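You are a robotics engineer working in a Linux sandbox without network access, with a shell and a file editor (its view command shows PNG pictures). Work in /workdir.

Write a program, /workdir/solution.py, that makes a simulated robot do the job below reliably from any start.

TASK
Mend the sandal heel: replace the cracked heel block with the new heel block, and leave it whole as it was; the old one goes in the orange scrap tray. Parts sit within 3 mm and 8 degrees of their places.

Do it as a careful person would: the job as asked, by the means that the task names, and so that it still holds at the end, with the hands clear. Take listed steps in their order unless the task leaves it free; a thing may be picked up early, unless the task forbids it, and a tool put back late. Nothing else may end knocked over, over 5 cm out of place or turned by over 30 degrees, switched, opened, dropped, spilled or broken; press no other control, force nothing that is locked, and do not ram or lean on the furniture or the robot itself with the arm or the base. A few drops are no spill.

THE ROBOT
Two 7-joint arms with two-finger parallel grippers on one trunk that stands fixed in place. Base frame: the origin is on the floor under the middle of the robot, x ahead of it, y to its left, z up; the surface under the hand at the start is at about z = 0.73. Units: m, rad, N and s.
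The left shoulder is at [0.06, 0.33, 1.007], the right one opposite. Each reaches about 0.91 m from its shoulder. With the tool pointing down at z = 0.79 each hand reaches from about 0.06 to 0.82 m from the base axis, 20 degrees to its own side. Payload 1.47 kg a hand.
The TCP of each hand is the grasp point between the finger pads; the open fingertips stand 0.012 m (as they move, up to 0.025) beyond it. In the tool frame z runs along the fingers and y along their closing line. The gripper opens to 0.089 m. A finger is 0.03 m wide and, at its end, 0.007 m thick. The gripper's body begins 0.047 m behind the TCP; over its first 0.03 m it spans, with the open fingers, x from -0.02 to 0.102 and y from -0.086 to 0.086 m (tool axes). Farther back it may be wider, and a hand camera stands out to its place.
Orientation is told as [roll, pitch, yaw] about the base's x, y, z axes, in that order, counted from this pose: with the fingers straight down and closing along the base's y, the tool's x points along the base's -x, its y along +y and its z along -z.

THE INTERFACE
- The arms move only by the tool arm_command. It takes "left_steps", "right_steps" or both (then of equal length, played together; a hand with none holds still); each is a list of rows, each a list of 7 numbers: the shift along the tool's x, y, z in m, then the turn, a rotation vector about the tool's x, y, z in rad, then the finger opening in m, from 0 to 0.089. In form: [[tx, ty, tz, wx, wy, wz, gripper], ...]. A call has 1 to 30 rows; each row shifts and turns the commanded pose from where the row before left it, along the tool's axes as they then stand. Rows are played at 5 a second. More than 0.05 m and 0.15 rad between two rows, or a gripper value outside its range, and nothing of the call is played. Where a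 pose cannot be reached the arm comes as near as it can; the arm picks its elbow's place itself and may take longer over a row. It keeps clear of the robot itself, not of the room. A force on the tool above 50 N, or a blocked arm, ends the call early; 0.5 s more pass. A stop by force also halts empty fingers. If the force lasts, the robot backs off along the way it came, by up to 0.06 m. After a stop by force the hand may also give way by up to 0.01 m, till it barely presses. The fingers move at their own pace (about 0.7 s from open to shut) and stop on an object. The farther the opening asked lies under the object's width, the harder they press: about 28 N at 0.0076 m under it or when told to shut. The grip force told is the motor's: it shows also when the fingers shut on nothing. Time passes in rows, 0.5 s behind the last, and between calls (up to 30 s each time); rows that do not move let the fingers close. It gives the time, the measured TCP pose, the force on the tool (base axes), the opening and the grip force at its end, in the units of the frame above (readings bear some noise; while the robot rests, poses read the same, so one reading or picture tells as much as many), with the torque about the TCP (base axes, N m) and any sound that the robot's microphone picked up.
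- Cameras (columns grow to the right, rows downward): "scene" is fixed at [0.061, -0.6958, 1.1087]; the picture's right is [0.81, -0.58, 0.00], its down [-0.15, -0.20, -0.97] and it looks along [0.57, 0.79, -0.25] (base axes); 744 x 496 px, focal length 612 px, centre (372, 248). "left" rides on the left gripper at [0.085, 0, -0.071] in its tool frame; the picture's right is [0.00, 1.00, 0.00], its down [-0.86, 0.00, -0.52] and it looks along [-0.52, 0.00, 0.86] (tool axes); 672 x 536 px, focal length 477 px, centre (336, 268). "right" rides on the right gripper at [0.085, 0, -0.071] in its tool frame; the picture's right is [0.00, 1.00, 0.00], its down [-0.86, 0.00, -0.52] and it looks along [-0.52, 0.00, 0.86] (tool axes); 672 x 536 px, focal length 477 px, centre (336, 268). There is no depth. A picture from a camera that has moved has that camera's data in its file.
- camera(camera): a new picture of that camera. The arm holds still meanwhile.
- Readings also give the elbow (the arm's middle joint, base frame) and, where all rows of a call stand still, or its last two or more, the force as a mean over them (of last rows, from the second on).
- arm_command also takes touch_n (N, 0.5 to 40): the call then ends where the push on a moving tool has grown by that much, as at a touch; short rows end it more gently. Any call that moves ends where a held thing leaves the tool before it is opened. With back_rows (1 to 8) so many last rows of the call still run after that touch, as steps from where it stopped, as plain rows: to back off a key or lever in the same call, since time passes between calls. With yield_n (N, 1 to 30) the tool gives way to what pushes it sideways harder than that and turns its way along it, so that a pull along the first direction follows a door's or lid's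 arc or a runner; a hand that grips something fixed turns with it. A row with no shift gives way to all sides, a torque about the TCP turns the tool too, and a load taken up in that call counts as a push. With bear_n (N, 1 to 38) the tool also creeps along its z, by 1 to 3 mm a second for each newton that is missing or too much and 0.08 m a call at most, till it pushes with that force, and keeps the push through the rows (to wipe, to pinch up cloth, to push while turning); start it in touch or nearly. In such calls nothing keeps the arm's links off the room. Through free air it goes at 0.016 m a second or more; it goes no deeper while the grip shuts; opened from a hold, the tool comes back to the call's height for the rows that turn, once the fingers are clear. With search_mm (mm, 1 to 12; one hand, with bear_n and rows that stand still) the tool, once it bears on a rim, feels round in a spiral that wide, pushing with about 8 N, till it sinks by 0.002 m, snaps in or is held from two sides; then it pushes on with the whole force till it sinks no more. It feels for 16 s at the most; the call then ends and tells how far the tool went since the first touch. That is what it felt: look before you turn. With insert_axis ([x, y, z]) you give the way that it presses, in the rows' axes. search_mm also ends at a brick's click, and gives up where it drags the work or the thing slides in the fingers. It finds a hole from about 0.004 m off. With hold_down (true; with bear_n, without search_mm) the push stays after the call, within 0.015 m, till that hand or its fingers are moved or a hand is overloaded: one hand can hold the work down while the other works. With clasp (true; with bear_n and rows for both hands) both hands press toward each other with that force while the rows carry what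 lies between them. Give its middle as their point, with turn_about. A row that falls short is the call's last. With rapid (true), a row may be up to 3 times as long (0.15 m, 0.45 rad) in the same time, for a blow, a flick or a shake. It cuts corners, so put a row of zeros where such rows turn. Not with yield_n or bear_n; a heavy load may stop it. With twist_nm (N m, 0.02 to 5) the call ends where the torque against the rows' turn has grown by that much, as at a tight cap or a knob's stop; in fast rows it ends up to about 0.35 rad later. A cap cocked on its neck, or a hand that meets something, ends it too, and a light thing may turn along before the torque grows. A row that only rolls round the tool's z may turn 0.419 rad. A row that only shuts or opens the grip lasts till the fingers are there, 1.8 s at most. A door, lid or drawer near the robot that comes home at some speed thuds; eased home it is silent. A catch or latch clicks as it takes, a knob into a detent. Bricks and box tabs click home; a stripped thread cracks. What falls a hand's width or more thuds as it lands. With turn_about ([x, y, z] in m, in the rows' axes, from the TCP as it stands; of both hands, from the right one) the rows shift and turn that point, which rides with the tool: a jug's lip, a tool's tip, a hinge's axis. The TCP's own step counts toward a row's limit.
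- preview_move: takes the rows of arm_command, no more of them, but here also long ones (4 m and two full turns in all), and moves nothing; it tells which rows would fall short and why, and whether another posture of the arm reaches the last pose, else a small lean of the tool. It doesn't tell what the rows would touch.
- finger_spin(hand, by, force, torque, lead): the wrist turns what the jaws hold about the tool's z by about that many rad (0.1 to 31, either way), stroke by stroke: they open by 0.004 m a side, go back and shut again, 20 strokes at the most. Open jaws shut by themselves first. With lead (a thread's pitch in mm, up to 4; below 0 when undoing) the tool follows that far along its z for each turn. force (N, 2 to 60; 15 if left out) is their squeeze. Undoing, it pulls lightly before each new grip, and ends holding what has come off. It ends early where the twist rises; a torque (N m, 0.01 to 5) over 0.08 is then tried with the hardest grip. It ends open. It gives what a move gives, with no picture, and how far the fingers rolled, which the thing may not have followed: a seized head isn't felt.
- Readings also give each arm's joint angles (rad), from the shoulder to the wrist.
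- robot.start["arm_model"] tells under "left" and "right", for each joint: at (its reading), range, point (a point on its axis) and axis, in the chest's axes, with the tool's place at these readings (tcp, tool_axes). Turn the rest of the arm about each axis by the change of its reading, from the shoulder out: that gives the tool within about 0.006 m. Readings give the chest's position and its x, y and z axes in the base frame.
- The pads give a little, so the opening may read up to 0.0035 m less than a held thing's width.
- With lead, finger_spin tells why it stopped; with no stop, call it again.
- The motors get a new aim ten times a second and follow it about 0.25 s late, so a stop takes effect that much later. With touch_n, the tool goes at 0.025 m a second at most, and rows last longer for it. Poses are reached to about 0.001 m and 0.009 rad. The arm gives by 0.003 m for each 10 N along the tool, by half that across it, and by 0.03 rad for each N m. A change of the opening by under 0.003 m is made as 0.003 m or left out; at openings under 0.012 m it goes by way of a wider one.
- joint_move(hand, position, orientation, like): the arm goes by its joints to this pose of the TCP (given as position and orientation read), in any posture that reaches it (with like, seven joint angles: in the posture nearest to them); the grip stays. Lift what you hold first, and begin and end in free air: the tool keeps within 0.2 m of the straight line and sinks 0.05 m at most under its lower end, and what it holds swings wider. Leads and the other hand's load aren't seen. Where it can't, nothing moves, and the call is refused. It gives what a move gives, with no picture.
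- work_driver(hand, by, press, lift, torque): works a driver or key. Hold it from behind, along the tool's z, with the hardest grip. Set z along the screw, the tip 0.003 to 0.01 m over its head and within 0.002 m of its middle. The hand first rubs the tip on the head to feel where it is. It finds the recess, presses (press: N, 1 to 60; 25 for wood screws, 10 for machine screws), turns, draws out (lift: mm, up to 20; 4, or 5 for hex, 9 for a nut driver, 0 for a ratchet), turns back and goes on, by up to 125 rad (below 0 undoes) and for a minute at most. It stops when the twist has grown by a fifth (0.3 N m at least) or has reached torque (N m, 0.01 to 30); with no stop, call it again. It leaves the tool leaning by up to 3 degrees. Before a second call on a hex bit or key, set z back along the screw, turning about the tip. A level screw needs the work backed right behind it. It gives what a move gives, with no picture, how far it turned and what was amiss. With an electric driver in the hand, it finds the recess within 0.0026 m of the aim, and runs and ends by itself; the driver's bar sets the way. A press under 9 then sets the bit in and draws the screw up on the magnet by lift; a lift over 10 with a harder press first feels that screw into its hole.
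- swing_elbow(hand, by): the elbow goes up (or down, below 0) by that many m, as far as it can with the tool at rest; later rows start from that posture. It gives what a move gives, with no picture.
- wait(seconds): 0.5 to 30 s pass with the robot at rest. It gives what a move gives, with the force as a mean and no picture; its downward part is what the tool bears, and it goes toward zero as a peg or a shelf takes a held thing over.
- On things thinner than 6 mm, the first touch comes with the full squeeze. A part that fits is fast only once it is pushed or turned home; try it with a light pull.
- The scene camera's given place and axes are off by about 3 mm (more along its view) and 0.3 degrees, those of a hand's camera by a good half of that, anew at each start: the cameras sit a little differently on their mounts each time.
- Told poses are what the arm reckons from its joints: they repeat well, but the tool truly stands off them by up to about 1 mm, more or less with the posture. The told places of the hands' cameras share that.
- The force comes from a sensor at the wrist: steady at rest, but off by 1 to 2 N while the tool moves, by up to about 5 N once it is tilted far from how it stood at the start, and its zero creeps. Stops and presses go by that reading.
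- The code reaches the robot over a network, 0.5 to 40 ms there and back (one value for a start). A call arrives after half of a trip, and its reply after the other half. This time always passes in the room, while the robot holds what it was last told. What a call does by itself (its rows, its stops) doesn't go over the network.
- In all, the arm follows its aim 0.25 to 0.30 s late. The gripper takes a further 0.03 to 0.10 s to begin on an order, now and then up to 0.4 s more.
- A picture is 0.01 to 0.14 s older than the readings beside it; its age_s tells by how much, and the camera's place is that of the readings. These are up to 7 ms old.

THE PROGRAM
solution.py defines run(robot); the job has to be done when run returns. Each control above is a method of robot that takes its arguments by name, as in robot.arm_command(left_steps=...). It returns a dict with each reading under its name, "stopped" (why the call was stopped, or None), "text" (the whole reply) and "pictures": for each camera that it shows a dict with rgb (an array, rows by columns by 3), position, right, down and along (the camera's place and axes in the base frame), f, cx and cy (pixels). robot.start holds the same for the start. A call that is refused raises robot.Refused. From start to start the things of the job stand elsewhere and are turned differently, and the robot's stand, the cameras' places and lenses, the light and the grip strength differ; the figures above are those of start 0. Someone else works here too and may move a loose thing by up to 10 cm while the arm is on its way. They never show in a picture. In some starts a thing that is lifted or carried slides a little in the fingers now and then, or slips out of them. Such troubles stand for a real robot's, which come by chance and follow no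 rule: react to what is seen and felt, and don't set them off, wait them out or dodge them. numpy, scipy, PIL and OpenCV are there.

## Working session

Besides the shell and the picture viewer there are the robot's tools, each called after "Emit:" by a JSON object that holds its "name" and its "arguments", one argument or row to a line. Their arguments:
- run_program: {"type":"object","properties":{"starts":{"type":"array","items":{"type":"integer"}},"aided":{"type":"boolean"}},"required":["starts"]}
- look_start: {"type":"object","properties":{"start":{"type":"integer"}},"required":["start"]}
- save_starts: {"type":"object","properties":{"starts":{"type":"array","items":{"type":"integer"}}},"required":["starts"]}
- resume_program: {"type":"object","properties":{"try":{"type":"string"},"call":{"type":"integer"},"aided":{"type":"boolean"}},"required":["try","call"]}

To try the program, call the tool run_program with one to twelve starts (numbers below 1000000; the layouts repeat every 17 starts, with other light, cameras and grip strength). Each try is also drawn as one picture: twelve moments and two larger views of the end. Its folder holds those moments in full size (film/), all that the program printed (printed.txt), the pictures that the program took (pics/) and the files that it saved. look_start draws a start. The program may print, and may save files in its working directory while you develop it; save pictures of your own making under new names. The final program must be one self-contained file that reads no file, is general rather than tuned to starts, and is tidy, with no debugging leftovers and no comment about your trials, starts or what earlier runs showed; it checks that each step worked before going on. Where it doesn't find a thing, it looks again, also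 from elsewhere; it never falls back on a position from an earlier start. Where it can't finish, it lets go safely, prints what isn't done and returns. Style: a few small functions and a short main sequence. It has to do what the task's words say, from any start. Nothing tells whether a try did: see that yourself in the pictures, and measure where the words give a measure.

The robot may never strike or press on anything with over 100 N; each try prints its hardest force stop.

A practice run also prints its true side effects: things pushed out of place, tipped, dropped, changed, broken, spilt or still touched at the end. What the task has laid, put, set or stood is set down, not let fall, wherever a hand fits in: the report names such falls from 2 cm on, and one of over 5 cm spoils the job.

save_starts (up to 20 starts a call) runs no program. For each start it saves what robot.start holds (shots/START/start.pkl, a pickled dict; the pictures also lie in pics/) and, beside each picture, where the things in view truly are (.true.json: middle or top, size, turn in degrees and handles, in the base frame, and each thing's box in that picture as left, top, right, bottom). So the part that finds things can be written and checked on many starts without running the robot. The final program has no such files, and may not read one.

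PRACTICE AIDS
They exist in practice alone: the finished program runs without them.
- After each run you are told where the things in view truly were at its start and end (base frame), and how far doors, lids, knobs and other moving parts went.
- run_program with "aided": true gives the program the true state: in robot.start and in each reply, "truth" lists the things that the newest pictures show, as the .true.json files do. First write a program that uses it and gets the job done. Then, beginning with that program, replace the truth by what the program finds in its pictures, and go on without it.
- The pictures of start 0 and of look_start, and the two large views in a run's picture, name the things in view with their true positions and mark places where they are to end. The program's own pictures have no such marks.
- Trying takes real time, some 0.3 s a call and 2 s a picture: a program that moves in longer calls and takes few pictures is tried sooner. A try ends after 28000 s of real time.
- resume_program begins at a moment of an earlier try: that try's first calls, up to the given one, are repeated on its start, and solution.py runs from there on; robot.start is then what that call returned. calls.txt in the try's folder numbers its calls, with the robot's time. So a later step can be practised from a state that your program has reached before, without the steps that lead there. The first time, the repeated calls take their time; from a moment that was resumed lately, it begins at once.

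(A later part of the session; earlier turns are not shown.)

Emit:
{"name": "run_program", "arguments": {
  "starts": [1,3,4,5,9,14],
  "aided": true
}}

```text
start 1: the program ran to its end; ended at 37 s after 39 calls; force stops 0; side effects: none; picture: runs/005_start1/film.png
truly, at the start (base frame, m): new heel block middle [0.596, 0.12, 0.743], turned 28.0 degrees; heel trim middle [0.71, 0.182, 0.848], turned -90.0 degrees; heel lift middle [0.71, 0.182, 0.856], turned -90.0 degrees; heel tip middle [0.71, 0.182, 0.865], turned -90.0 degrees; cracked heel block middle [0.71, 0.182, 0.831], turned -90.0 degrees; orange scrap tray top [0.67, -0.145, 0.734], turned -90.0 degrees
truly, at the end (base frame, m): new heel block middle [0.596, 0.12, 0.743], turned 28.0 degrees; heel trim middle [0.71, 0.183, 0.848], turned -90.0 degrees; heel lift middle [0.71, 0.183, 0.856], turned -90.0 degrees; heel tip middle [0.711, 0.183, 0.866], turned -90.0 degrees; cracked heel block middle [0.711, 0.183, 0.831], turned -90.0 degrees; orange scrap tray top [0.67, -0.145, 0.734], turned -90.0 degrees; lasted sandal middle [0.711, 0.093, 0.804], turned -90.0 degrees; heeling cradle middle [0.71, 0.095, 0.777], turned -90.0 degrees; letter l slug middle [0.69, 0.405, 0.742], turned -90.0 degrees; thumb nut middle [0.755, 0.4, 0.738], turned 180.0 degrees; letter i slug middle [0.63, 0.405, 0.742], turned -90.0 degrees; heel leaflet middle [0.979, 0.352, 0.863], turned -90.0 degrees; letter r slug middle [0.69, 0.455, 0.742], turned -90.0 degrees; thumb nut middle [0.755, 0.46, 0.738], turned 180.0 degrees; figure seven slug middle [0.63, 0.455, 0.742], turned -90.0 degrees; scrap tray middle [0.67, -0.145, 0.745], turned -90.0 degrees
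w 0.052 ff 27.7 
PUSH left t 22.5 p [0.7111 0.1744 0.8855] o [0.0, 0.003, 1.564] f [-0.8  1.   3.6] tq [0.03 0.03 0.01] w 0.052 ff 27.5 
PUSH left t 23.3 p [0.7112 0.1745 0.8855] o [0.0, 0.003, 1.564] f [-0.9  0.9  4.9] tq [0.05 0.07 0.  ] w 0.052 ff 27.8 
PUSH left t 24.0 p [0.7112 0.1745 0.8855] o [0.0, 0.003, 1.564] f [-0.9  0.6  4.9] tq [0.1  0.06 0.  ] w 0.052 ff 27.5 
PUSH left t 24.8 p [0.7114 0.1745 0.8855] o [0.0, 0.003, 1.564] f [-1.3  0.8  6. ] tq [0.08 0.06 0.  ] w 0.052 ff 27.5 
PUSH left t 25.5 p [0.7112 0.1745 0.8854] o [-0.002, 0.003, 1.564] f [-1.5  1.   7.9] tq [0.1  0.12 0.  ] w 0.052 ff 27.4 
PUSH left t 26.2 p [0.7116 0.1745 0.8855] o [-0.002, 0.003, 1.564] f [-1.7  1.2  8.7] tq [0.07 0.1  0.01] w 0.052 ff 27.2 
PUSH left t 27.0 p [0.7114 0.1745 0.8854] o [-0.003, 0.003, 1.564] f [-1.7  1.5  9.5] tq [0.1  0.12 0.  ] w 0.052 ff 28.0 
PUSH left t 27.7 p [0.7115 0.1745 0.8854] o [-0.003, 0.003, 1.564] f [-1.6  1.6 11. ] tq [0.09 0.17 0.  ] w 0.052 ff 27.5 
PUSH left t 28.4 p [0.7116 0.1745 0.8854] o [-0.003, 0.003, 1.564] f [-2.2  1.6 12.2] tq [0.11 0.13 0.  ] w 0.052 ff 27.9 
PUSH left t 29.2 p [0.7118 0.1747 0.8856] o [-0.005, 0.003, 1.564] f [-2.2  1.5 13.6] tq [0.13 0.17 0.  ] w 0.052 ff 27.2 
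PUSH left t 29.9 p [0.7123 0.1747 0.8856] o [-0.005, 0.003, 1.564] f [-2.2  1.7 14.4] tq [0.12 0.18 0.  ] w 0.052 ff 27.9 
PUSH left t 30.6 p [0.7124 0.1744 0.8854] o [-0.009, 0.003, 1.564] f [-1.9  1.3 16.8] tq [0.15 0.19 0.02] w 0.052 ff 28.1 
PUSH left t 31.4 p [0.7122 0.1744 0.8853] o [-0.009, 0.003, 1.564] f [-2.5  1.4 17. ] tq [0.13 0.17 0.  ] w 0.052 ff 28.0 
PUSH left t 32.1 p [0.7126 0.1744 0.8853] o [-0.009, 0.003, 1.564] f [-2.6  1.4 18.2] tq [0.16 0.15 0.  ] w 0.052 ff 27.4 
PUSH left t 32.9 p [0.7126 0.1744 0.8853] o [-0.011, 0.003, 1.564] f [-2.7  1.3 19.4] tq [0.17 0.17 0.  ] w 0.052 ff 27.6 
PUSH left t 33.6 p [0.7127 0.1743 0.8853] o [-0.011, 0.003, 1.564] f [-3.   1.5 20.5] tq [ 0.16  0.19 -0.01] w 0.052 ff 28.1 
   TRUE {'heel tip': ([0.714, 0.182, 0.866], -90.0, 0), 'lasted sandal': ([0.711, 0.093, 0.804], -91.0, 1), 'heeling cradle': ([0.71, 0.095, 0.777], -90.0, 0)}
 left t 34.4 p [0.7113 0.1746 0.8851] o [-0.007, 0.002, 1.571] f [-2.2  1.8 21.2] tq [0.13 0.14 0.01] w 0.052 ff 27.9 
grip left t 36.1 p [0.7107 0.1747 0.8852] o [-0.005, 0.002, 1.571] f [ 0.2 -0.1  0. ] tq [0.01 0.03 0.  ] w 0.0664 ff 0.1 
 left t 37.1 p [0.7084 0.1728 0.9324] o [0.012, -0.002, 1.571] f [ 0.2  0.2 -0.5] tq [-0.04  0.03  0.  ] w 0.0664 ff 0.0

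start 3: the program ran to its end; ended at 36 s after 38 calls; force stops 0; side effects: none; picture: runs/005_start3/film.png
truly, at the start (base frame, m): new heel block middle [0.398, 0.127, 0.743], turned 169.0 degrees; heel trim middle [0.66, 0.082, 0.848], turned -90.0 degrees; heel lift middle [0.66, 0.082, 0.856], turned -90.0 degrees; heel tip middle [0.66, 0.082, 0.865], turned -90.0 degrees; cracked heel block middle [0.66, 0.082, 0.831], turned -90.0 degrees; orange scrap tray top [0.62, -0.245, 0.734], turned -90.0 degrees; scrap tray middle [0.62, -0.245, 0.745], turned -90.0 degrees; lasted sandal middle [0.66, -0.008, 0.804], turned -90.0 degrees; heeling cradle middle [0.66, -0.005, 0.777], turned -90.0 degrees
truly, at the end (base frame, m): new heel block middle [0.398, 0.127, 0.743], turned 169.0 degrees; heel trim middle [0.66, 0.083, 0.848], turned -90.0 degrees; heel lift middle [0.66, 0.083, 0.856], turned -90.0 degrees; heel tip middle [0.66, 0.083, 0.865], turned -90.0 degrees; cracked heel block middle [0.66, 0.083, 0.831], turned -90.0 degrees; orange scrap tray top [0.62, -0.245, 0.734], turned -90.0 degrees; lasted sandal middle [0.66, -0.007, 0.804], turned -90.0 degrees; heeling cradle middle [0.66, -0.005, 0.777], turned -90.0 degrees; letter l slug middle [0.64, 0.305, 0.742], turned -90.0 degrees; thumb nut middle [0.705, 0.3, 0.738], turned 180.0 degrees; letter i slug middle [0.58, 0.305, 0.742], turned -90.0 degrees; heel leaflet middle [0.917, 0.244, 0.863], turned -91.0 degrees; letter r slug middle [0.64, 0.355, 0.742], turned -90.0 degrees; figure seven slug middle [0.58, 0.355, 0.742], turned -90.0 degrees; thumb nut middle [0.705, 0.36, 0.738], turned 180.0 degrees; scrap tray middle [0.62, -0.245, 0.745], turned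 -90.0 degrees
4] f [-0.4  0.6  1.8] tq [-0.04 -0.01 -0.01] w 0.052 ff 21.9 
PUSH left t 22.2 p [0.6597 0.0738 0.8862] o [-0.007, -0.002, 1.564] f [-0.5  0.6  3.5] tq [-0.02  0.02  0.  ] w 0.052 ff 22.3 
PUSH left t 23.0 p [0.66   0.0738 0.8862] o [-0.007, -0.002, 1.564] f [-1.   0.7  4.8] tq [0.   0.03 0.  ] w 0.052 ff 22.3 
PUSH left t 23.8 p [0.6605 0.0738 0.8862] o [-0.007, -0.002, 1.564] f [-1.1  0.7  6.2] tq [ 0.02  0.1  -0.01] w 0.052 ff 22.0 
PUSH left t 24.5 p [0.6609 0.0738 0.8862] o [-0.007, -0.002, 1.564] f [-1.5  0.8  7.4] tq [ 0.02  0.11 -0.01] w 0.052 ff 22.9 
PUSH left t 25.3 p [0.661  0.0738 0.8862] o [-0.007, -0.001, 1.566] f [-1.5  1.6  8.8] tq [ 0.04  0.14 -0.01] w 0.052 ff 22.5 
PUSH left t 26.0 p [0.6606 0.0738 0.8861] o [-0.009, -0.002, 1.564] f [-1.6  0.8  9.5] tq [0.07 0.11 0.  ] w 0.052 ff 22.6 
PUSH left t 26.8 p [0.6613 0.0737 0.8859] o [-0.009, -0.002, 1.564] f [-1.7  0.5 11. ] tq [ 0.09  0.13 -0.01] w 0.052 ff 22.0 
PUSH left t 27.5 p [0.6612 0.0737 0.8859] o [-0.01, -0.002, 1.564] f [-1.8  0.8 12. ] tq [0.11 0.13 0.  ] w 0.052 ff 22.5 
PUSH left t 28.3 p [0.6615 0.0737 0.8859] o [-0.012, -0.001, 1.564] f [-2.1  0.9 13.1] tq [ 0.12  0.14 -0.01] w 0.052 ff 22.2 
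PUSH left t 29.1 p [0.6617 0.0737 0.8858] o [-0.012, -0.001, 1.564] f [-3.   1.2 14.5] tq [ 0.12  0.15 -0.01] w 0.052 ff 22.7 
PUSH left t 29.8 p [0.662  0.0738 0.8858] o [-0.014, -0.002, 1.566] f [-2.5  1.7 15.6] tq [ 0.16  0.15 -0.01] w 0.052 ff 22.5 
PUSH left t 30.6 p [0.6622 0.0738 0.8857] o [-0.014, -0.002, 1.566] f [-3.2  2.  17.1] tq [ 0.15  0.16 -0.01] w 0.052 ff 22.3 
PUSH left t 31.3 p [0.6624 0.0738 0.8856] o [-0.016, -0.002, 1.566] f [-2.8  1.9 16.6] tq [ 0.15  0.15 -0.01] w 0.052 ff 22.7 
PUSH left t 32.1 p [0.6625 0.0738 0.8854] o [-0.017, 0.0, 1.564] f [-2.4  1.2 17.5] tq [ 0.14  0.11 -0.01] w 0.052 ff 22.1 
PUSH left t 32.8 p [0.6623 0.0743 0.8851] o [-0.012, 0.0, 1.564] f [-3.5  2.  19.6] tq [ 0.17  0.28 -0.04] w 0.052 ff 22.4 
     TEXT ['heard: snap']
   TRUE {'heel tip': ([0.663, 0.083, 0.865], -90.0, 0), 'lasted sandal': ([0.66, -0.007, 0.804], -91.0, 1), 'heeling cradle': ([0.66, -0.005, 0.777], -90.0, 0)}
 left t 33.6 p [0.6612 0.0741 0.8848] o [-0.002, -0.004, 1.571] f [-3.3  3.1 20.9] tq [ 0.14  0.19 -0.14] w 0.052 ff 22.6 
grip left t 35.0 p [0.6615 0.0741 0.8844] o [-0.002, -0.004, 1.569] f [ 0.2 -0.1  0.3] tq [ 0.01  0.04 -0.01] w 0.0656 ff 0.2 
 left t 36.0 p [0.6564 0.0739 0.9342] o [0.01, 0.0, 1.576] f [0. 0. 0.] tq [ 0.    0.01 -0.01] w 0.0656 ff 0.2

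start 4: the program ran to its end; ended at 38 s after 38 calls; force stops 0; side effects: none; picture: runs/005_start4/film.png
truly, at the start (base frame, m): new heel block middle [0.532, 0.118, 0.743], turned -65.0 degrees; heel trim middle [0.66, 0.182, 0.848], turned -90.0 degrees; heel lift middle [0.66, 0.182, 0.856], turned -90.0 degrees; heel tip middle [0.66, 0.182, 0.865], turned -90.0 degrees; cracked heel block middle [0.66, 0.182, 0.831], turned -90.0 degrees; orange scrap tray top [0.62, -0.145, 0.734], turned -90.0 degrees; lasted sandal middle [0.66, 0.092, 0.804], turned -90.0 degrees; scrap tray middle [0.62, -0.145, 0.745], turned -90.0 degrees; heeling cradle middle [0.66, 0.095, 0.777], turned -90.0 degrees
truly, at the end (base frame, m): new heel block middle [0.532, 0.118, 0.743], turned -65.0 degrees; heel trim middle [0.661, 0.183, 0.848], turned -90.0 degrees; heel lift middle [0.66, 0.183, 0.856], turned -90.0 degrees; heel tip middle [0.66, 0.183, 0.865], turned -89.0 degrees; cracked heel block middle [0.661, 0.183, 0.831], turned -90.0 degrees; orange scrap tray top [0.62, -0.145, 0.734], turned -90.0 degrees; lasted sandal middle [0.66, 0.093, 0.804], turned -90.0 degrees; heeling cradle middle [0.66, 0.095, 0.777], turned -90.0 degrees; heel leaflet middle [0.892, 0.247, 0.863], turned -89.0 degrees; letter l slug middle [0.64, 0.405, 0.742], turned -90.0 degrees; thumb nut middle [0.705, 0.4, 0.738], turned 180.0 degrees; letter i slug middle [0.58, 0.405, 0.742], turned -90.0 degrees; letter r slug middle [0.64, 0.455, 0.742], turned -90.0 degrees; figure seven slug middle [0.58, 0.455, 0.742], turned -90.0 degrees; thumb nut middle [0.705, 0.46, 0.738], turned 180.0 degrees; scrap tray middle [0.62, -0.145, 0.745], turned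 -90.0 degrees
] o [0.002, -0.004, 1.569] f [-0.2  0.4  2.2] tq [-0.03  0.01  0.01] w 0.052 ff 27.8 
PUSH left t 24.1 p [0.66   0.1742 0.8867] o [0.0, -0.004, 1.569] f [-0.7  0.5  4. ] tq [-0.04 -0.01  0.01] w 0.052 ff 28.1 
PUSH left t 24.8 p [0.6603 0.1743 0.8867] o [0.0, -0.004, 1.569] f [-0.9  0.7  5.4] tq [-0.06  0.05  0.01] w 0.052 ff 27.4 
PUSH left t 25.6 p [0.6606 0.1742 0.8864] o [0.0, -0.004, 1.569] f [-1.6  0.7  6.6] tq [-0.05  0.06  0.02] w 0.052 ff 27.6 
PUSH left t 26.3 p [0.6604 0.1742 0.8864] o [-0.002, -0.004, 1.569] f [-1.   0.9  8.1] tq [-0.01  0.11  0.01] w 0.052 ff 27.5 
PUSH left t 27.1 p [0.6611 0.1742 0.8865] o [0.0, -0.004, 1.569] f [-2.2  0.6  9.9] tq [-0.04  0.11  0.  ] w 0.052 ff 27.4 
PUSH left t 27.9 p [0.6611 0.1743 0.8865] o [-0.002, -0.004, 1.569] f [-2.3  0.8 11. ] tq [0.02 0.11 0.01] w 0.052 ff 27.7 
PUSH left t 28.6 p [0.6614 0.1743 0.8865] o [-0.002, -0.004, 1.569] f [-2.5  0.9 12.2] tq [0.   0.09 0.  ] w 0.052 ff 27.9 
PUSH left t 29.4 p [0.6606 0.1744 0.8864] o [-0.003, -0.004, 1.569] f [-2.2  0.1 13.5] tq [0.07 0.1  0.01] w 0.052 ff 27.8 
PUSH left t 30.1 p [0.662  0.1743 0.886 ] o [-0.005, -0.004, 1.569] f [-2.4  0.3 14.9] tq [0.1  0.12 0.  ] w 0.052 ff 28.1 
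PUSH left t 30.9 p [0.6617 0.1743 0.8859] o [-0.005, -0.004, 1.569] f [-2.7  0.2 16.3] tq [0.05 0.07 0.  ] w 0.052 ff 27.3 
PUSH left t 31.6 p [0.662  0.1743 0.8859] o [-0.007, -0.004, 1.569] f [-2.7  0.8 17.7] tq [0.11 0.1  0.  ] w 0.052 ff 27.9 
PUSH left t 32.4 p [0.662  0.1744 0.8858] o [-0.007, -0.001, 1.567] f [-2.6 -0.1 18.7] tq [0.08 0.13 0.  ] w 0.052 ff 27.6 
PUSH left t 33.1 p [0.6624 0.1744 0.8856] o [-0.009, -0.001, 1.567] f [-2.9  0.  19.7] tq [0.06 0.05 0.  ] w 0.052 ff 28.0 
PUSH left t 33.9 p [0.6627 0.1745 0.8858] o [-0.013, -0.003, 1.569] f [-2.9  0.1 21.2] tq [0.12 0.02 0.  ] w 0.052 ff 27.6 
PUSH left t 34.6 p [0.6626 0.1745 0.8857] o [-0.013, -0.003, 1.569] f [-2.5  0.5 21.1] tq [0.08 0.05 0.  ] w 0.052 ff 27.7 
   TRUE {'heel tip': ([0.663, 0.183, 0.865], -90.0, 1), 'lasted sandal': ([0.661, 0.092, 0.804], -91.0, 1), 'heeling cradle': ([0.66, 0.095, 0.777], -90.0, 0)}
 left t 35.4 p [0.6607 0.1745 0.8852] o [0.0, -0.002, 1.578] f [-1.7  1.  22.7] tq [ 0.11  0.13 -0.05] w 0.052 ff 27.9 
     TEXT ['heard: snap']
grip left t 36.8 p [0.6614 0.1752 0.8853] o [0.0, -0.002, 1.578] f [ 0.  -0.1  0.7] tq [ 0.02 -0.01  0.  ] w 0.0665 ff 0.1 
 left t 37.7 p [0.6564 0.1723 0.933 ] o [0.012, 0.001, 1.569] f [-0.1  0.  -0.3] tq [ 0.01 -0.01  0.  ] w 0.0665 ff 0.2

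start 5: the program ran to its end; ended at 37 s after 38 calls; force stops 0; side effects: none; picture: runs/005_start5/film.png
truly, at the start (base frame, m): new heel block middle [0.712, 0.158, 0.743], turned 101.0 degrees; heel trim middle [0.61, 0.133, 0.848], turned -90.0 degrees; heel lift middle [0.61, 0.133, 0.856], turned -90.0 degrees; heel tip middle [0.61, 0.133, 0.865], turned -90.0 degrees; cracked heel block middle [0.61, 0.132, 0.831], turned -90.0 degrees; orange scrap tray top [0.57, -0.195, 0.734], turned -90.0 degrees; lasted sandal middle [0.61, 0.042, 0.804], turned -90.0 degrees; letter i slug middle [0.53, 0.355, 0.742], turned -90.0 degrees; figure seven slug middle [0.53, 0.405, 0.742], turned -90.0 degrees; letter l slug middle [0.59, 0.355, 0.742], turned -90.0 degrees; scrap tray middle [0.57, -0.195, 0.745], turned -90.0 degrees; letter r slug middle [0.59, 0.405, 0.742], turned -90.0 degrees
truly, at the end (base frame, m): new heel block middle [0.712, 0.158, 0.743], turned 101.0 degrees; heel trim middle [0.611, 0.133, 0.848], turned -90.0 degrees; heel lift middle [0.611, 0.133, 0.856], turned -90.0 degrees; heel tip middle [0.61, 0.133, 0.865], turned -90.0 degrees; cracked heel block middle [0.61, 0.133, 0.831], turned -90.0 degrees; orange scrap tray top [0.57, -0.195, 0.734], turned -90.0 degrees; lasted sandal middle [0.61, 0.043, 0.804], turned -90.0 degrees; heeling cradle middle [0.61, 0.045, 0.777], turned -90.0 degrees; letter l slug middle [0.59, 0.355, 0.742], turned -90.0 degrees; thumb nut middle [0.655, 0.35, 0.738], turned -180.0 degrees; letter i slug middle [0.53, 0.355, 0.742], turned -90.0 degrees; heel leaflet middle [0.872, 0.297, 0.863], turned -89.0 degrees; letter r slug middle [0.59, 0.405, 0.742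], turned -90.0 degrees; thumb nut middle [0.655, 0.41, 0.738], turned -180.0 degrees; figure seven slug middle [0.53, 0.405, 0.742], turned -90.0 degrees; scrap tray middle [0.57, -0.195, 0.745], turned -90.0 degrees
61] o [-0.004, 0.001, 1.571] f [0.2 0.2 2.5] tq [-0.01  0.05  0.  ] w 0.052 ff 27.1 
PUSH left t 23.5 p [0.6095 0.1245 0.886 ] o [-0.004, 0.001, 1.571] f [-0.2  0.2  4.3] tq [0.   0.08 0.  ] w 0.052 ff 27.7 
PUSH left t 24.2 p [0.6099 0.1247 0.8861] o [-0.006, 0.001, 1.571] f [-0.7  0.3  5.7] tq [0.01 0.08 0.01] w 0.052 ff 28.0 
PUSH left t 25.0 p [0.6101 0.1246 0.8861] o [-0.006, 0.001, 1.572] f [-0.5  1.   7. ] tq [0.02 0.08 0.01] w 0.052 ff 27.8 
PUSH left t 25.7 p [0.6102 0.1247 0.886 ] o [-0.007, 0.002, 1.572] f [-1.1  1.   8.7] tq [0.05 0.09 0.01] w 0.052 ff 27.4 
PUSH left t 26.4 p [0.6106 0.1248 0.8861] o [-0.007, 0.002, 1.572] f [-1.5  1.1 10.2] tq [0.06 0.12 0.01] w 0.052 ff 27.6 
PUSH left t 27.2 p [0.6112 0.1248 0.886 ] o [-0.007, 0.002, 1.572] f [-1.6  1.3 11.6] tq [0.05 0.15 0.  ] w 0.052 ff 27.6 
PUSH left t 27.9 p [0.6114 0.1248 0.8859] o [-0.009, 0.002, 1.571] f [-1.5  0.4 12.8] tq [0.06 0.12 0.01] w 0.052 ff 27.7 
PUSH left t 28.6 p [0.6113 0.1248 0.8857] o [-0.011, 0.002, 1.573] f [-1.1  1.2 14.1] tq [0.06 0.12 0.  ] w 0.052 ff 27.9 
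PUSH left t 29.4 p [0.6112 0.1249 0.8851] o [-0.007, 0.001, 1.571] f [-2.3  1.1 15.1] tq [ 0.04  0.28 -0.02] w 0.052 ff 27.7 
     TEXT ['heard: snap']
PUSH left t 30.1 p [0.611  0.1249 0.8851] o [-0.009, 0.001, 1.573] f [-2.   1.2 16.2] tq [ 0.08  0.24 -0.01] w 0.052 ff 27.4 
PUSH left t 30.8 p [0.6112 0.1249 0.8851] o [-0.007, 0.001, 1.571] f [-3.3  2.6 17.9] tq [ 0.07  0.33 -0.06] w 0.052 ff 27.8 
PUSH left t 31.6 p [0.6114 0.1249 0.8851] o [-0.005, 0.002, 1.571] f [-3.7  2.4 19.6] tq [ 0.06  0.41 -0.05] w 0.052 ff 27.8 
PUSH left t 32.3 p [0.6112 0.1249 0.8851] o [-0.007, 0.002, 1.571] f [-3.4  1.9 20.7] tq [ 0.07  0.4  -0.06] w 0.052 ff 27.6 
PUSH left t 33.0 p [0.6113 0.1249 0.8851] o [-0.007, 0.002, 1.569] f [-4.1  1.8 22.3] tq [ 0.12  0.38 -0.08] w 0.052 ff 27.8 
PUSH left t 33.8 p [0.6115 0.1249 0.885 ] o [-0.007, 0.004, 1.569] f [-4.3  2.1 23.8] tq [ 0.08  0.41 -0.1 ] w 0.052 ff 28.0 
   TRUE {'heel tip': ([0.612, 0.133, 0.865], -90.0, 0), 'lasted sandal': ([0.61, 0.043, 0.804], -90.0, 1), 'heeling cradle': ([0.61, 0.045, 0.777], -90.0, 0)}
 left t 34.5 p [0.6113 0.1249 0.885 ] o [-0.005, 0.004, 1.569] f [-2.7  1.8 23. ] tq [ 0.06  0.22 -0.01] w 0.052 ff 28.2 
grip left t 36.3 p [0.6102 0.1255 0.8847] o [-0.005, 0.004, 1.571] f [0.3 0.  0. ] tq [0.01 0.04 0.  ] w 0.0664 ff 0.1 
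 left t 37.2 p [0.6085 0.1239 0.9343] o [0.005, -0.009, 1.571] f [ 0.1  0.  -0.6] tq [ 0.01  0.04 -0.01] w 0.0664 ff 0.2

start 9: the program ran to its end; ended at 38 s after 38 calls; force stops 0; side effects: none; picture: runs/005_start9/film.png
truly, at the start (base frame, m): new heel block middle [0.687, 0.283, 0.743], turned -101.0 degrees; heel trim middle [0.71, 0.183, 0.848], turned -90.0 degrees; heel lift middle [0.71, 0.183, 0.856], turned -90.0 degrees; heel tip middle [0.71, 0.183, 0.865], turned -90.0 degrees; cracked heel block middle [0.71, 0.182, 0.831], turned -90.0 degrees; orange scrap tray top [0.67, -0.145, 0.734], turned -90.0 degrees; scrap tray middle [0.67, -0.145, 0.745], turned -90.0 degrees
truly, at the end (base frame, m): new heel block middle [0.687, 0.283, 0.743], turned -101.0 degrees; heel trim middle [0.709, 0.183, 0.848], turned -90.0 degrees; heel lift middle [0.709, 0.183, 0.856], turned -90.0 degrees; heel tip middle [0.71, 0.183, 0.866], turned -90.0 degrees; cracked heel block middle [0.71, 0.183, 0.831], turned -90.0 degrees; orange scrap tray top [0.67, -0.145, 0.734], turned -90.0 degrees; lasted sandal middle [0.71, 0.093, 0.804], turned -90.0 degrees; heeling cradle middle [0.71, 0.095, 0.777], turned -90.0 degrees; letter l slug middle [0.69, 0.405, 0.742], turned -90.0 degrees; thumb nut middle [0.755, 0.4, 0.738], turned -180.0 degrees; letter i slug middle [0.63, 0.405, 0.742], turned -90.0 degrees; heel leaflet middle [0.979, 0.334, 0.863], turned -92.0 degrees; letter r slug middle [0.69, 0.455, 0.742], turned -90.0 degrees; thumb nut middle [0.755, 0.46, 0.738], turned -180.0 degrees; figure seven slug middle [0.63, 0.455, 0.742], turned -90.0 degrees; scrap tray middle [0.67, -0.145, 0.745], turned -90.0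 degrees
7 
PUSH left t 23.8 p [0.7099 0.1753 0.8845] o [-0.002, -0.002, 1.578] f [-0.1  0.3  1.6] tq [-0.03 -0.01  0.  ] w 0.052 ff 27.8 
PUSH left t 24.5 p [0.71   0.1753 0.8844] o [-0.002, -0.004, 1.578] f [-0.5  0.5  3.3] tq [-0.01 -0.02  0.  ] w 0.052 ff 27.6 
PUSH left t 25.2 p [0.7102 0.1753 0.8844] o [-0.002, -0.004, 1.578] f [-0.7  0.8  4.7] tq [0.   0.03 0.  ] w 0.052 ff 27.9 
PUSH left t 26.0 p [0.7104 0.1754 0.8843] o [-0.002, -0.004, 1.578] f [-1.1  0.9  6. ] tq [0.04 0.05 0.  ] w 0.052 ff 27.0 
PUSH left t 26.7 p [0.7104 0.1755 0.8843] o [-0.002, -0.004, 1.58] f [-1.  1.  6.] tq [0.01 0.06 0.  ] w 0.052 ff 27.6 
PUSH left t 27.4 p [0.7108 0.1755 0.8843] o [-0.002, -0.004, 1.58] f [-1.4  1.2  7.4] tq [0.04 0.1  0.01] w 0.052 ff 27.2 
PUSH left t 28.1 p [0.7108 0.1755 0.8843] o [-0.003, -0.003, 1.58] f [-1.7  1.3  9.8] tq [0.06 0.13 0.  ] w 0.052 ff 27.5 
PUSH left t 28.9 p [0.7108 0.1755 0.8843] o [-0.003, -0.003, 1.58] f [-1.7  1.2  9.8] tq [0.08 0.13 0.  ] w 0.052 ff 27.6 
PUSH left t 29.6 p [0.7112 0.1754 0.8842] o [-0.004, 0.003, 1.573] f [-2.4  1.  12.6] tq [0.18 0.14 0.02] w 0.052 ff 27.9 
PUSH left t 30.3 p [0.7107 0.1754 0.8842] o [-0.004, 0.002, 1.573] f [-2.   1.4 12.4] tq [0.14 0.13 0.01] w 0.052 ff 28.1 
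PUSH left t 31.0 p [0.7107 0.1756 0.8841] o [-0.005, 0.002, 1.573] f [-1.9  1.3 13.5] tq [0.18 0.13 0.01] w 0.052 ff 27.7 
PUSH left t 31.8 p [0.7114 0.1753 0.8841] o [-0.007, 0.002, 1.572] f [-2.5  1.7 16.3] tq [0.2  0.15 0.  ] w 0.052 ff 27.3 
PUSH left t 32.5 p [0.7114 0.1753 0.8841] o [-0.007, 0.002, 1.572] f [-2.3  1.9 16.1] tq [0.17 0.19 0.  ] w 0.052 ff 27.5 
PUSH left t 33.2 p [0.7116 0.1753 0.8841] o [-0.007, 0.002, 1.574] f [-2.6  2.1 17.5] tq [0.16 0.17 0.  ] w 0.052 ff 27.7 
PUSH left t 33.9 p [0.7118 0.1753 0.8841] o [-0.009, 0.002, 1.574] f [-2.8  2.  18.5] tq [0.22 0.2  0.  ] w 0.052 ff 27.2 
PUSH left t 34.6 p [0.7125 0.1754 0.8841] o [-0.008, 0.002, 1.573] f [-3.5  2.4 19.7] tq [ 0.19  0.15 -0.01] w 0.052 ff 28.2 
   TRUE {'heel tip': ([0.712, 0.183, 0.866], -90.0, 0), 'lasted sandal': ([0.71, 0.093, 0.804], -90.0, 1), 'heeling cradle': ([0.71, 0.095, 0.777], -90.0, 0)}
 left t 35.4 p [0.7104 0.1753 0.884 ] o [-0.011, 0.0, 1.578] f [-0.9  2.7 19. ] tq [ 0.19  0.1  -0.01] w 0.052 ff 28.0 
grip left t 36.8 p [0.71   0.1752 0.8833] o [-0.011, 0.0, 1.578] f [0.  0.1 0. ] tq [-0.01  0.    0.  ] w 0.0664 ff 0.0 
 left t 37.8 p [0.7088 0.1748 0.936 ] o [0.014, 0.0, 1.569] f [-0.1  0.4  0.1] tq [-0.05 -0.01 -0.01] w 0.0664 ff 0.1

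start 14: the program ran to its end; ended at 37 s after 38 calls; force stops 0; side effects: none; picture: runs/005_start14/film.png
truly, at the start (base frame, m): new heel block middle [0.497, 0.208, 0.743], turned -99.0 degrees; heel trim middle [0.61, 0.233, 0.848], turned -90.0 degrees; heel lift middle [0.61, 0.233, 0.856], turned -90.0 degrees; heel tip middle [0.61, 0.233, 0.865], turned -90.0 degrees; cracked heel block middle [0.61, 0.232, 0.831], turned -90.0 degrees; orange scrap tray top [0.57, -0.095, 0.734], turned -90.0 degrees; letter i slug middle [0.53, 0.455, 0.742], turned -90.0 degrees; letter l slug middle [0.59, 0.455, 0.742], turned -90.0 degrees; lasted sandal middle [0.61, 0.142, 0.804], turned -90.0 degrees; figure seven slug middle [0.53, 0.505, 0.742], turned -90.0 degrees; letter r slug middle [0.59, 0.505, 0.742], turned -90.0 degrees; thumb nut middle [0.655, 0.45, 0.738], turned -180.0 degrees; thumb nut middle [0.655, 0.51, 0.738], turned -180.0 degrees; scrap tray middle [0.57, -0.095, 0.745], turned -90.0 degrees; heeling cradle middle [0.61, 0.145, 0.777], turned -90.0 degrees; keeper plate middle [0.525, 0.647, 0.734], turned -90.0 degrees
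truly, at the end (base frame, m): new heel block middle [0.497, 0.208, 0.743], turned -99.0 degrees; heel trim middle [0.611, 0.233, 0.848], turned -90.0 degrees; heel lift middle [0.611, 0.233, 0.856], turned -90.0 degrees; heel tip middle [0.61, 0.233, 0.865], turned -90.0 degrees; cracked heel block middle [0.611, 0.233, 0.831], turned -90.0 degrees; orange scrap tray top [0.57, -0.095, 0.734], turned -90.0 degrees; lasted sandal middle [0.61, 0.143, 0.804], turned -90.0 degrees; heeling cradle middle [0.61, 0.145, 0.777], turned -90.0 degrees; letter l slug middle [0.59, 0.455, 0.742], turned -90.0 degrees; thumb nut middle [0.655, 0.45, 0.738], turned -180.0 degrees; letter i slug middle [0.53, 0.455, 0.742], turned -90.0 degrees; heel leaflet middle [0.88, 0.399, 0.863], turned -90.0 degrees; letter r slug middle [0.59, 0.505, 0.742], turned -90.0 degrees; figure seven slug middle [0.53, 0.505, 0.742], turned -90.0 degrees; thumb nut middle [0.655, 0.51, 0.738], turned -180.0 degrees; scrap tray middle [0.57, -0.095, 0.745], turned -90.0 degrees
 p [0.6093 0.2269 0.8852] o [0.003, 0.0, 1.573] f [0.1 0.2 2. ] tq [0.03 0.   0.01] w 0.052 ff 22.5 
PUSH left t 22.8 p [0.6095 0.2269 0.8852] o [0.003, 0.0, 1.573] f [-0.4  0.6  4.1] tq [0.02 0.   0.01] w 0.052 ff 21.8 
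PUSH left t 23.5 p [0.6101 0.2268 0.8853] o [0.003, 0.0, 1.573] f [-1.   0.8  5.8] tq [0.04 0.06 0.01] w 0.052 ff 21.7 
PUSH left t 24.3 p [0.61   0.2268 0.8853] o [0.003, -0.002, 1.573] f [-0.4  1.2  7.2] tq [0.07 0.06 0.01] w 0.052 ff 22.3 
PUSH left t 25.0 p [0.6106 0.2268 0.8853] o [0.003, -0.002, 1.573] f [-1.9  1.5  9.1] tq [0.06 0.1  0.02] w 0.052 ff 22.2 
PUSH left t 25.7 p [0.6105 0.2268 0.8853] o [0.002, -0.002, 1.573] f [-1.7  2.2 10.7] tq [0.04 0.1  0.01] w 0.052 ff 22.7 
PUSH left t 26.5 p [0.6106 0.2268 0.8852] o [0.002, -0.002, 1.573] f [-2.2  2.4 12.5] tq [0.07 0.12 0.01] w 0.052 ff 22.5 
PUSH left t 27.2 p [0.6109 0.2269 0.8851] o [0.002, -0.002, 1.573] f [-2.7  2.5 14.1] tq [0.12 0.08 0.01] w 0.052 ff 22.0 
PUSH left t 27.9 p [0.611  0.2269 0.8851] o [0.002, -0.002, 1.573] f [-2.4  2.7 14.1] tq [0.09 0.12 0.01] w 0.052 ff 22.6 
PUSH left t 28.7 p [0.6109 0.2269 0.8851] o [0.0, -0.002, 1.574] f [-2.6  3.  15.7] tq [0.14 0.11 0.01] w 0.052 ff 22.3 
PUSH left t 29.4 p [0.6119 0.227  0.8852] o [-0.002, -0.002, 1.573] f [-2.6  3.2 17.2] tq [ 0.12  0.12 -0.01] w 0.052 ff 22.6 
PUSH left t 30.1 p [0.6122 0.227  0.8851] o [-0.002, -0.004, 1.573] f [-2.8  4.1 20.1] tq [ 0.17  0.14 -0.01] w 0.052 ff 22.7 
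PUSH left t 30.9 p [0.6123 0.2269 0.885 ] o [-0.004, -0.004, 1.574] f [-2.6  4.  20.1] tq [ 0.16  0.14 -0.01] w 0.052 ff 22.3 
PUSH left t 31.6 p [0.6122 0.2269 0.8845] o [-0.005, -0.002, 1.574] f [-2.3  3.2 21.2] tq [0.16 0.13 0.  ] w 0.052 ff 22.8 
PUSH left t 32.4 p [0.6119 0.2272 0.8837] o [-0.004, 0.002, 1.574] f [-2.9  4.  22.3] tq [0.05 0.19 0.01] w 0.052 ff 22.4 
     TEXT ['heard: snap']
PUSH left t 33.1 p [0.6122 0.2272 0.8836] o [-0.004, 0.0, 1.574] f [-3.3  5.2 23.6] tq [ 0.03  0.2  -0.02] w 0.052 ff 22.6 
   TRUE {'heel tip': ([0.612, 0.233, 0.865], -90.0, 0), 'lasted sandal': ([0.611, 0.143, 0.804], -91.0, 1), 'heeling cradle': ([0.61, 0.145, 0.777], -90.0, 0)}
 left t 33.9 p [0.6111 0.2273 0.8834] o [-0.009, 0.0, 1.578] f [-1.9  6.9 22.9] tq [-0.01  0.06  0.05] w 0.052 ff 22.4 
grip left t 35.7 p [0.6105 0.2276 0.8835] o [-0.004, 0.003, 1.581] f [0. 0. 0.] tq [ 0.02 -0.01  0.  ] w 0.0664 ff 0.2 
 left t 36.6 p [0.607  0.2224 0.9361] o [0.007, -0.002, 1.564] f [ 0.   0.3 -0.4] tq [-0.03  0.    0.01] w 0.0664 ff 0.0
```

```bash
cd /workdir; for s in 1 3 4 5 9 14; do echo "== $s"; grep -A1 PULL runs/005_start$s/printed.txt | sed -e 's/PULL left t [0-9.]* //; s/ o \[[^]]*\]//; s/ tq.*//' | tail -6 | cut -c1-130; done; cd runs/004_start2/pics; python3 -c "
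from PIL import Image
a=Image.open('112_left.png').crop((186,60,486,360)).resize((600,600),Image.LANCZOS)
b=Image.open('118_left.png').crop((284,320,384,420)).resize((600,600),Image.LANCZOS)
c=Image.open('122_left.png').crop((284,330,384,430)).resize((600,600),Image.LANCZOS)
M=Image.new('RGB',(1800,600));M.paste(a,(0,0));M.paste(b,(600,0));M.paste(c,(1200,0));M.save('/workdir/v/a.png')"
```

```text
== 1
p [0.7106 0.1745 0.8845] f [-0.2 -0.2  0.7]
p [0.7105 0.1745 0.8845] f [ 0.3  0.  -1.7]
p [0.7104 0.1745 0.8845] f [ 0.2  0.1 -4.3]
p [0.7107 0.1746 0.885 ] f [-0.3  0.2 -5.5]
p [0.7106 0.1747 0.8892] f [ 0.  -0.1 -0.2]
     TEXT ['heard: pop']
== 3
p [0.6601 0.0738 0.8851] f [ 0.4  0.2 -1.8]
p [0.6599 0.074  0.8854] f [ 0.3  0.3 -4.2]
p [0.6602 0.0738 0.8888] f [-0.4  0.1  1.2]
     TEXT ['heard: pop']
p [0.6599 0.0739 0.8892] f [ 0.1  0.1 -0.1]
   TRUE {'heel tip': ([0.66, 0.082, 0.869], -90.0, 0), 'lasted sandal': ([0.66, -0.008, 0.804], -90.0, 0), 'heeling cradle': ([0.6
== 4
p [0.6597 0.1742 0.8854] f [ 0.2  0.4 -2.1]
p [0.6596 0.1744 0.8858] f [ 0.6  0.3 -4.1]
p [0.6596 0.1748 0.8888] f [ 0.1 -0.4  0.7]
     TEXT ['heard: pop']
p [0.66   0.174  0.8899] f [ 0.3  0.5 -0.2]
   TRUE {'heel tip': ([0.66, 0.182, 0.869], -90.0, 0), 'lasted sandal': ([0.66, 0.092, 0.804], -90.0, 0), 'heeling cradle': ([0.66
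== 5
p [0.6091 0.1247 0.8852] f [ 0.4 -0.2 -2.7]
p [0.6095 0.1247 0.8855] f [ 0.2 -0.1 -3.3]
p [0.6094 0.1249 0.8875] f [ 0.4  0.2 -0.1]
     TEXT ['heard: pop']
p [0.6092 0.1249 0.8881] f [0.3 0.  0. ]
   TRUE {'heel tip': ([0.609, 0.133, 0.868], -90.0, 0), 'lasted sandal': ([0.61, 0.043, 0.804], -90.0, 0), 'heeling cradle': ([0.6
== 9
p [0.7105 0.1755 0.8831] f [ 0.   0.3 -2.6]
p [0.7104 0.1757 0.8834] f [-0.1  0.1 -4.6]
p [0.7099 0.1751 0.8865] f [-0.1  0.6  0.5]
     TEXT ['heard: pop']
p [0.7099 0.1751 0.8865] f [0.  0.3 0.4]
   TRUE {'heel tip': ([0.71, 0.183, 0.868], -90.0, 0), 'lasted sandal': ([0.71, 0.093, 0.804], -90.0, 0), 'heeling cradle': ([0.71
== 14
p [0.6095 0.2275 0.8842] f [-0.1  0.3 -2.6]
p [0.6097 0.2273 0.885 ] f [ 0.   1.  -4.6]
p [0.6093 0.2268 0.8878] f [-0.2  0.4  1.8]
     TEXT ['heard: pop']
p [0.6093 0.2268 0.8877] f [0.3 0.2 0.5]
   TRUE {'heel tip': ([0.609, 0.232, 0.868], -90.0, 0), 'lasted sandal': ([0.61, 0.143, 0.804], -90.0, 0), 'heeling cradle': ([0.6
```

View /workdir/v/a.png

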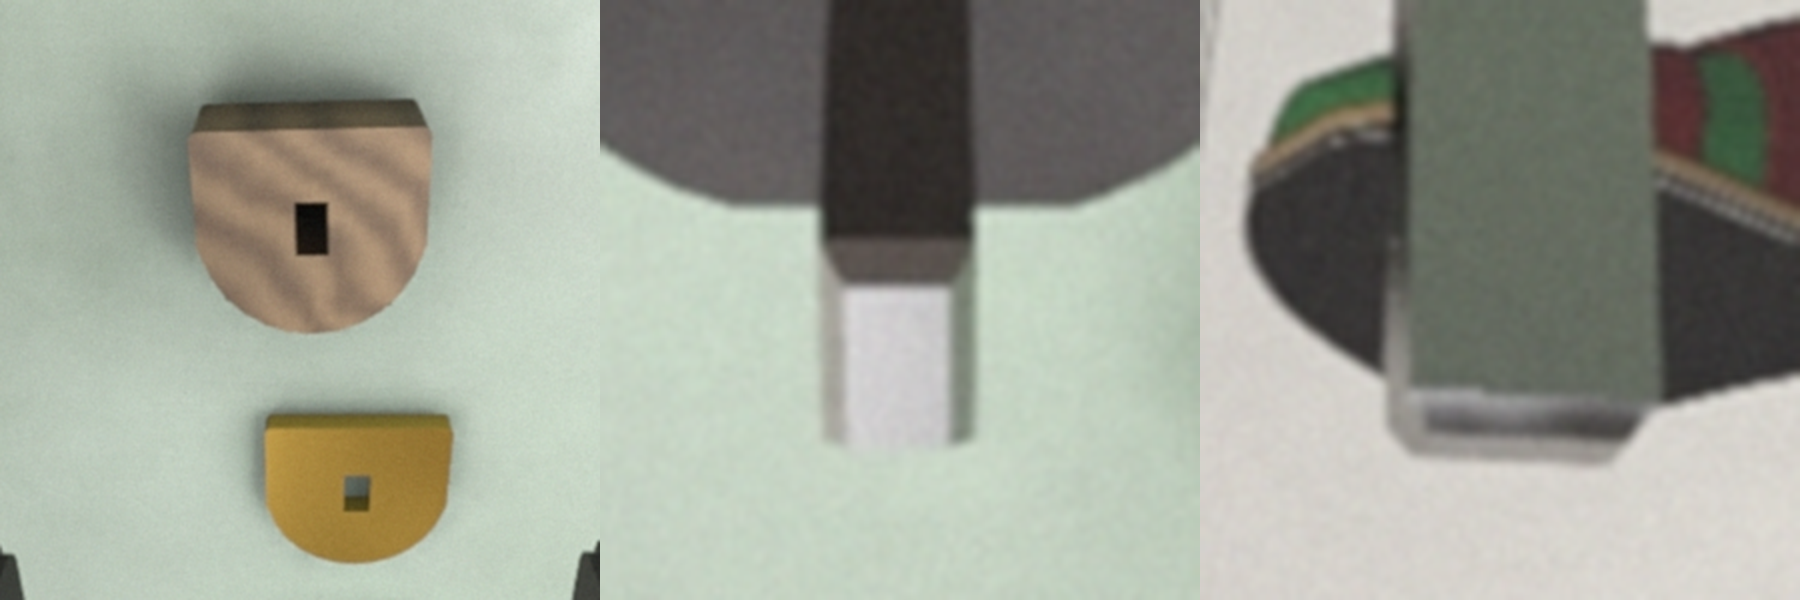

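```bash
cd /workdir; cat > vis0.py <<'E'
import json,numpy as np,cv2
from PIL import Image
class V:
    def __init__(s,path):
        s.rgb=np.array(Image.open(path+'.png').convert('RGB')); j=json.load(open(path+'.json')); s.j=j
        s.c=np.array(j['position']); s.R=np.array([j['right'],j['down'],j['along']]); s.f=j['f']; s.pp=np.array([j['cx'],j['cy']])
    def proj(s,P):
        q=(P-s.c)@s.R.T; return q[...,:2]/q[...,2:]*s.f+s.pp-0.5
    def rect(s,x,y,z,half,res):
        g=np.arange(-half,half,res); X,Y=np.meshgrid(x+g,y-g)
        uv=s.proj(np.dstack([X,Y,np.full_like(X,z)])).astype(np.float32)
        return cv2.remap(s.rgb,uv[...,0],uv[...,1],cv2.INTER_CUBIC)
E
python3 - <<'E'
from vis0 import *
out=[]
for n,z in (('032',0.860),('086',0.844),('004',0.869)):
    v=V(f'runs/004_start2/pics/{n}_left'); im=v.rect(0.61,0.1325,z,0.032,0.0001).copy()
    if n=='004': im=np.clip(im*2.0,0,255).astype(np.uint8)
    for k in range(20,640,50):
        for l in range(20,640,50): cv2.circle(im,(k,l),1,(255,0,0),-1)
    out.append(im)
Image.fromarray(np.hstack(out)).save('v/a.png')
import pickle
from scipy.spatial.transform import Rotation as Rot
for s in range(17):
    d=pickle.load(open(f'shots/{s}/start.pkl','rb')); r=[]
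    for c in ('left','right'):
        p=d['pictures'][c]; R=Rot.from_euler('xyz',d[c+'_orientation']).as_matrix()@np.diag([-1,1,-1.])
        r.append((np.round(R.T@(p['position']-d[c+'_position'])*1000,1),np.round(R.T@p['along'],3),np.median(p['rgb'][:150].reshape(-1,3),0)))
    print(s,*r[0],'|',*r[1])
E
```

```text
0 [ 84.1   0.1 -71. ] [-0.516  0.001  0.856] [198. 204. 179.] | [ 86.3   0.3 -70.5] [-0.516 -0.     0.856] [188. 193. 167.]
1 [ 84.7   0.1 -71.1] [-0.517  0.     0.856] [167. 175. 152.] | [ 86.5   0.3 -70.3] [-0.518 -0.     0.856] [164. 182. 167.]
2 [ 84.4   0.3 -71.2] [-0.516  0.001  0.857] [182. 197. 180.] | [ 86.4   0.2 -70.4] [-0.516  0.002  0.856] [219. 231. 212.]
3 [ 84.4   0.1 -71.1] [-0.517 -0.001  0.856] [205. 219. 195.] | [ 86.2   0.1 -70.4] [-0.516 -0.001  0.857] [197. 217. 202.]
4 [ 84.3   0.3 -71.2] [-0.518 -0.001  0.855] [184. 194. 173.] | [ 86.6   0.3 -70.8] [-0.517 -0.001  0.856] [165. 168. 151.]
5 [ 84.3  -0.  -71.4] [-0.518  0.001  0.856] [167. 180. 162.] | [ 86.3   0.2 -70.3] [-0.517  0.001  0.856] [182. 191. 168.]
6 [ 84.5   0.5 -71.3] [-0.518 -0.001  0.856] [192. 210. 187.] | [ 86.4   0.3 -70.5] [-0.518 -0.001  0.855] [173. 185. 163.]
7 [ 84.5   0.1 -70.9] [-0.518  0.002  0.856] [195. 207. 189.] | [ 86.4   0.3 -70.5] [-0.517  0.001  0.856] [184. 202. 182.]
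8 [ 84.2   0.4 -71. ] [-0.52  -0.     0.854] [185. 192. 165.] | [ 86.3   0.4 -70.6] [-0.519  0.     0.855] [251. 254. 222.]
9 [ 84.4   0.4 -71.2] [-0.518 -0.002  0.855] [211. 215. 189.] | [ 86.8   0.4 -70.7] [-0.518 -0.002  0.856] [179. 187. 162.]
10 [ 84.4   0.2 -71. ] [-0.517  0.     0.856] [169. 172. 144.] | [ 86.6   0.6 -70.3] [-0.517 -0.001  0.856] [158. 171. 154.]
11 [ 84.4   0.1 -71.4] [-0.518 -0.     0.855] [188. 198. 178.] | [ 86.5   0.1 -70.7] [-0.518  0.001  0.856] [158. 176. 162.]
12 [ 84.5   0.2 -71.3] [-0.516 -0.     0.856] [173. 179. 153.] | [ 86.7   0.5 -70.8] [-0.516  0.     0.857] [185. 194. 165.]
13 [ 84.3   0.2 -71. ] [-0.516  0.002  0.857] [192. 199. 171.] | [ 86.1   0.4 -70.3] [-0.516  0.     0.857] [177. 180. 153.]
14 [ 84.3   0.1 -71. ] [-0.518  0.001  0.855] [170. 185. 166.] | [ 86.5   0.5 -70.6] [-0.518  0.001  0.855] [234. 237. 207.]
15 [ 84.5   0.5 -71. ] [-0.517 -0.     0.856] [193. 202. 179.] | [ 86.4   0.2 -70.7] [-0.517  0.002  0.856] [162. 167. 147.]
16 [ 84.4   0.3 -71. ] [-0.516  0.001  0.856] [168. 177. 149.] | [ 86.4   0.2 -70.8] [-0.515  0.001  0.857] [182. 192. 165.]
```

View /workdir/v/a.png

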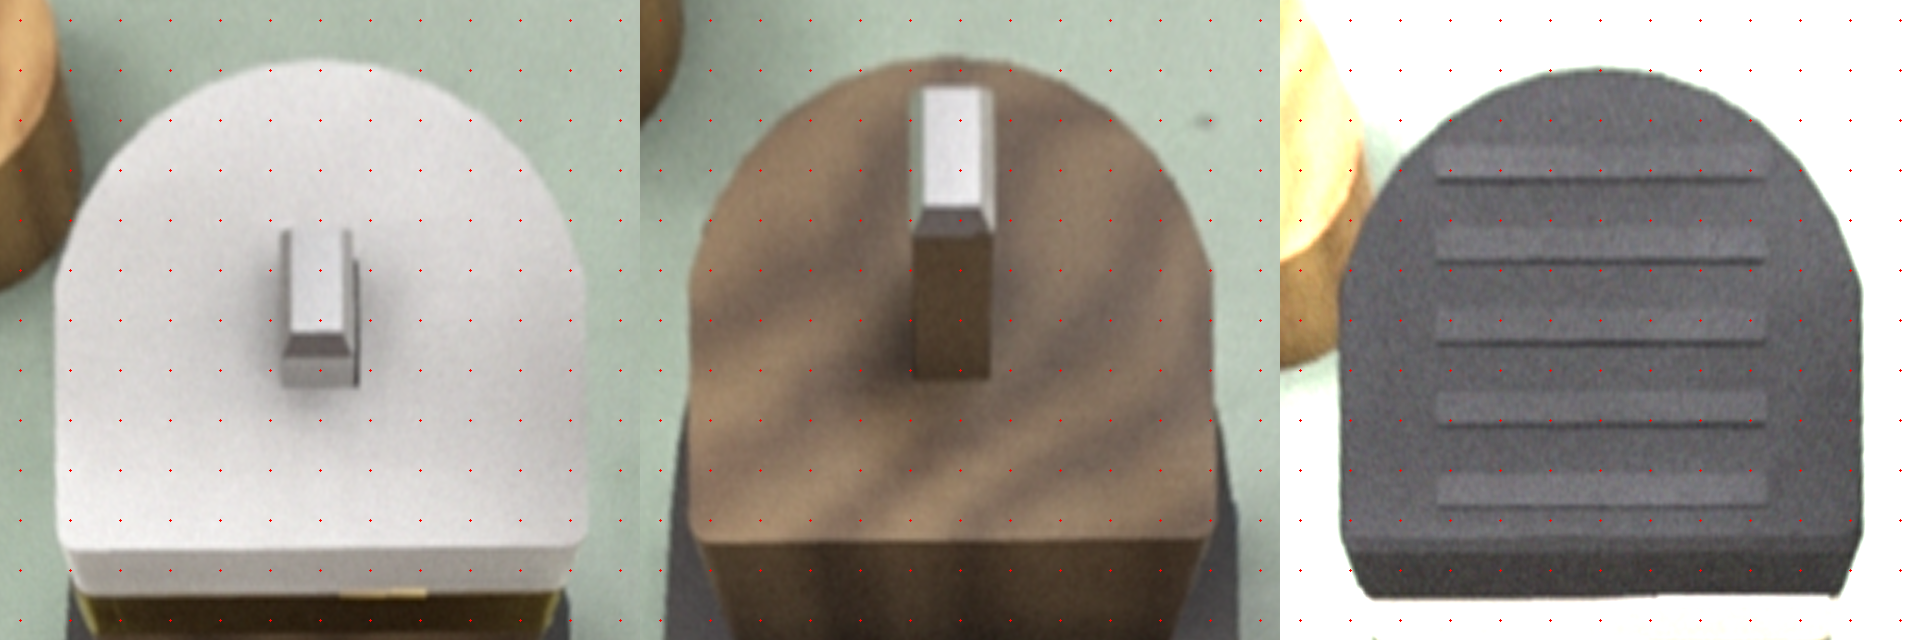

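```bash
cd /workdir; python3 - <<'E'
from vis0 import *
out=[]
for s,c in ((0,'right'),(2,'right'),(8,'right')):
    v=V(f'shots/{s}/pics/000_{c}')
    g=(255*(v.rgb/255.)**0.55).astype(np.uint8)
    a=np.hstack([g[320:536,0:190],g[320:536,482:672]])
    a=cv2.resize(a,None,fx=3.4,fy=3.4,interpolation=cv2.INTER_CUBIC) if s==0 else cv2.resize(a,None,fx=1.7,fy=1.7)
    out.append(a)
b=np.vstack(out[1:])
Image.fromarray(np.hstack([out[0],b[:out[0].shape[0]]])).save('v/a.png')
E
```

```text
(no output)
```

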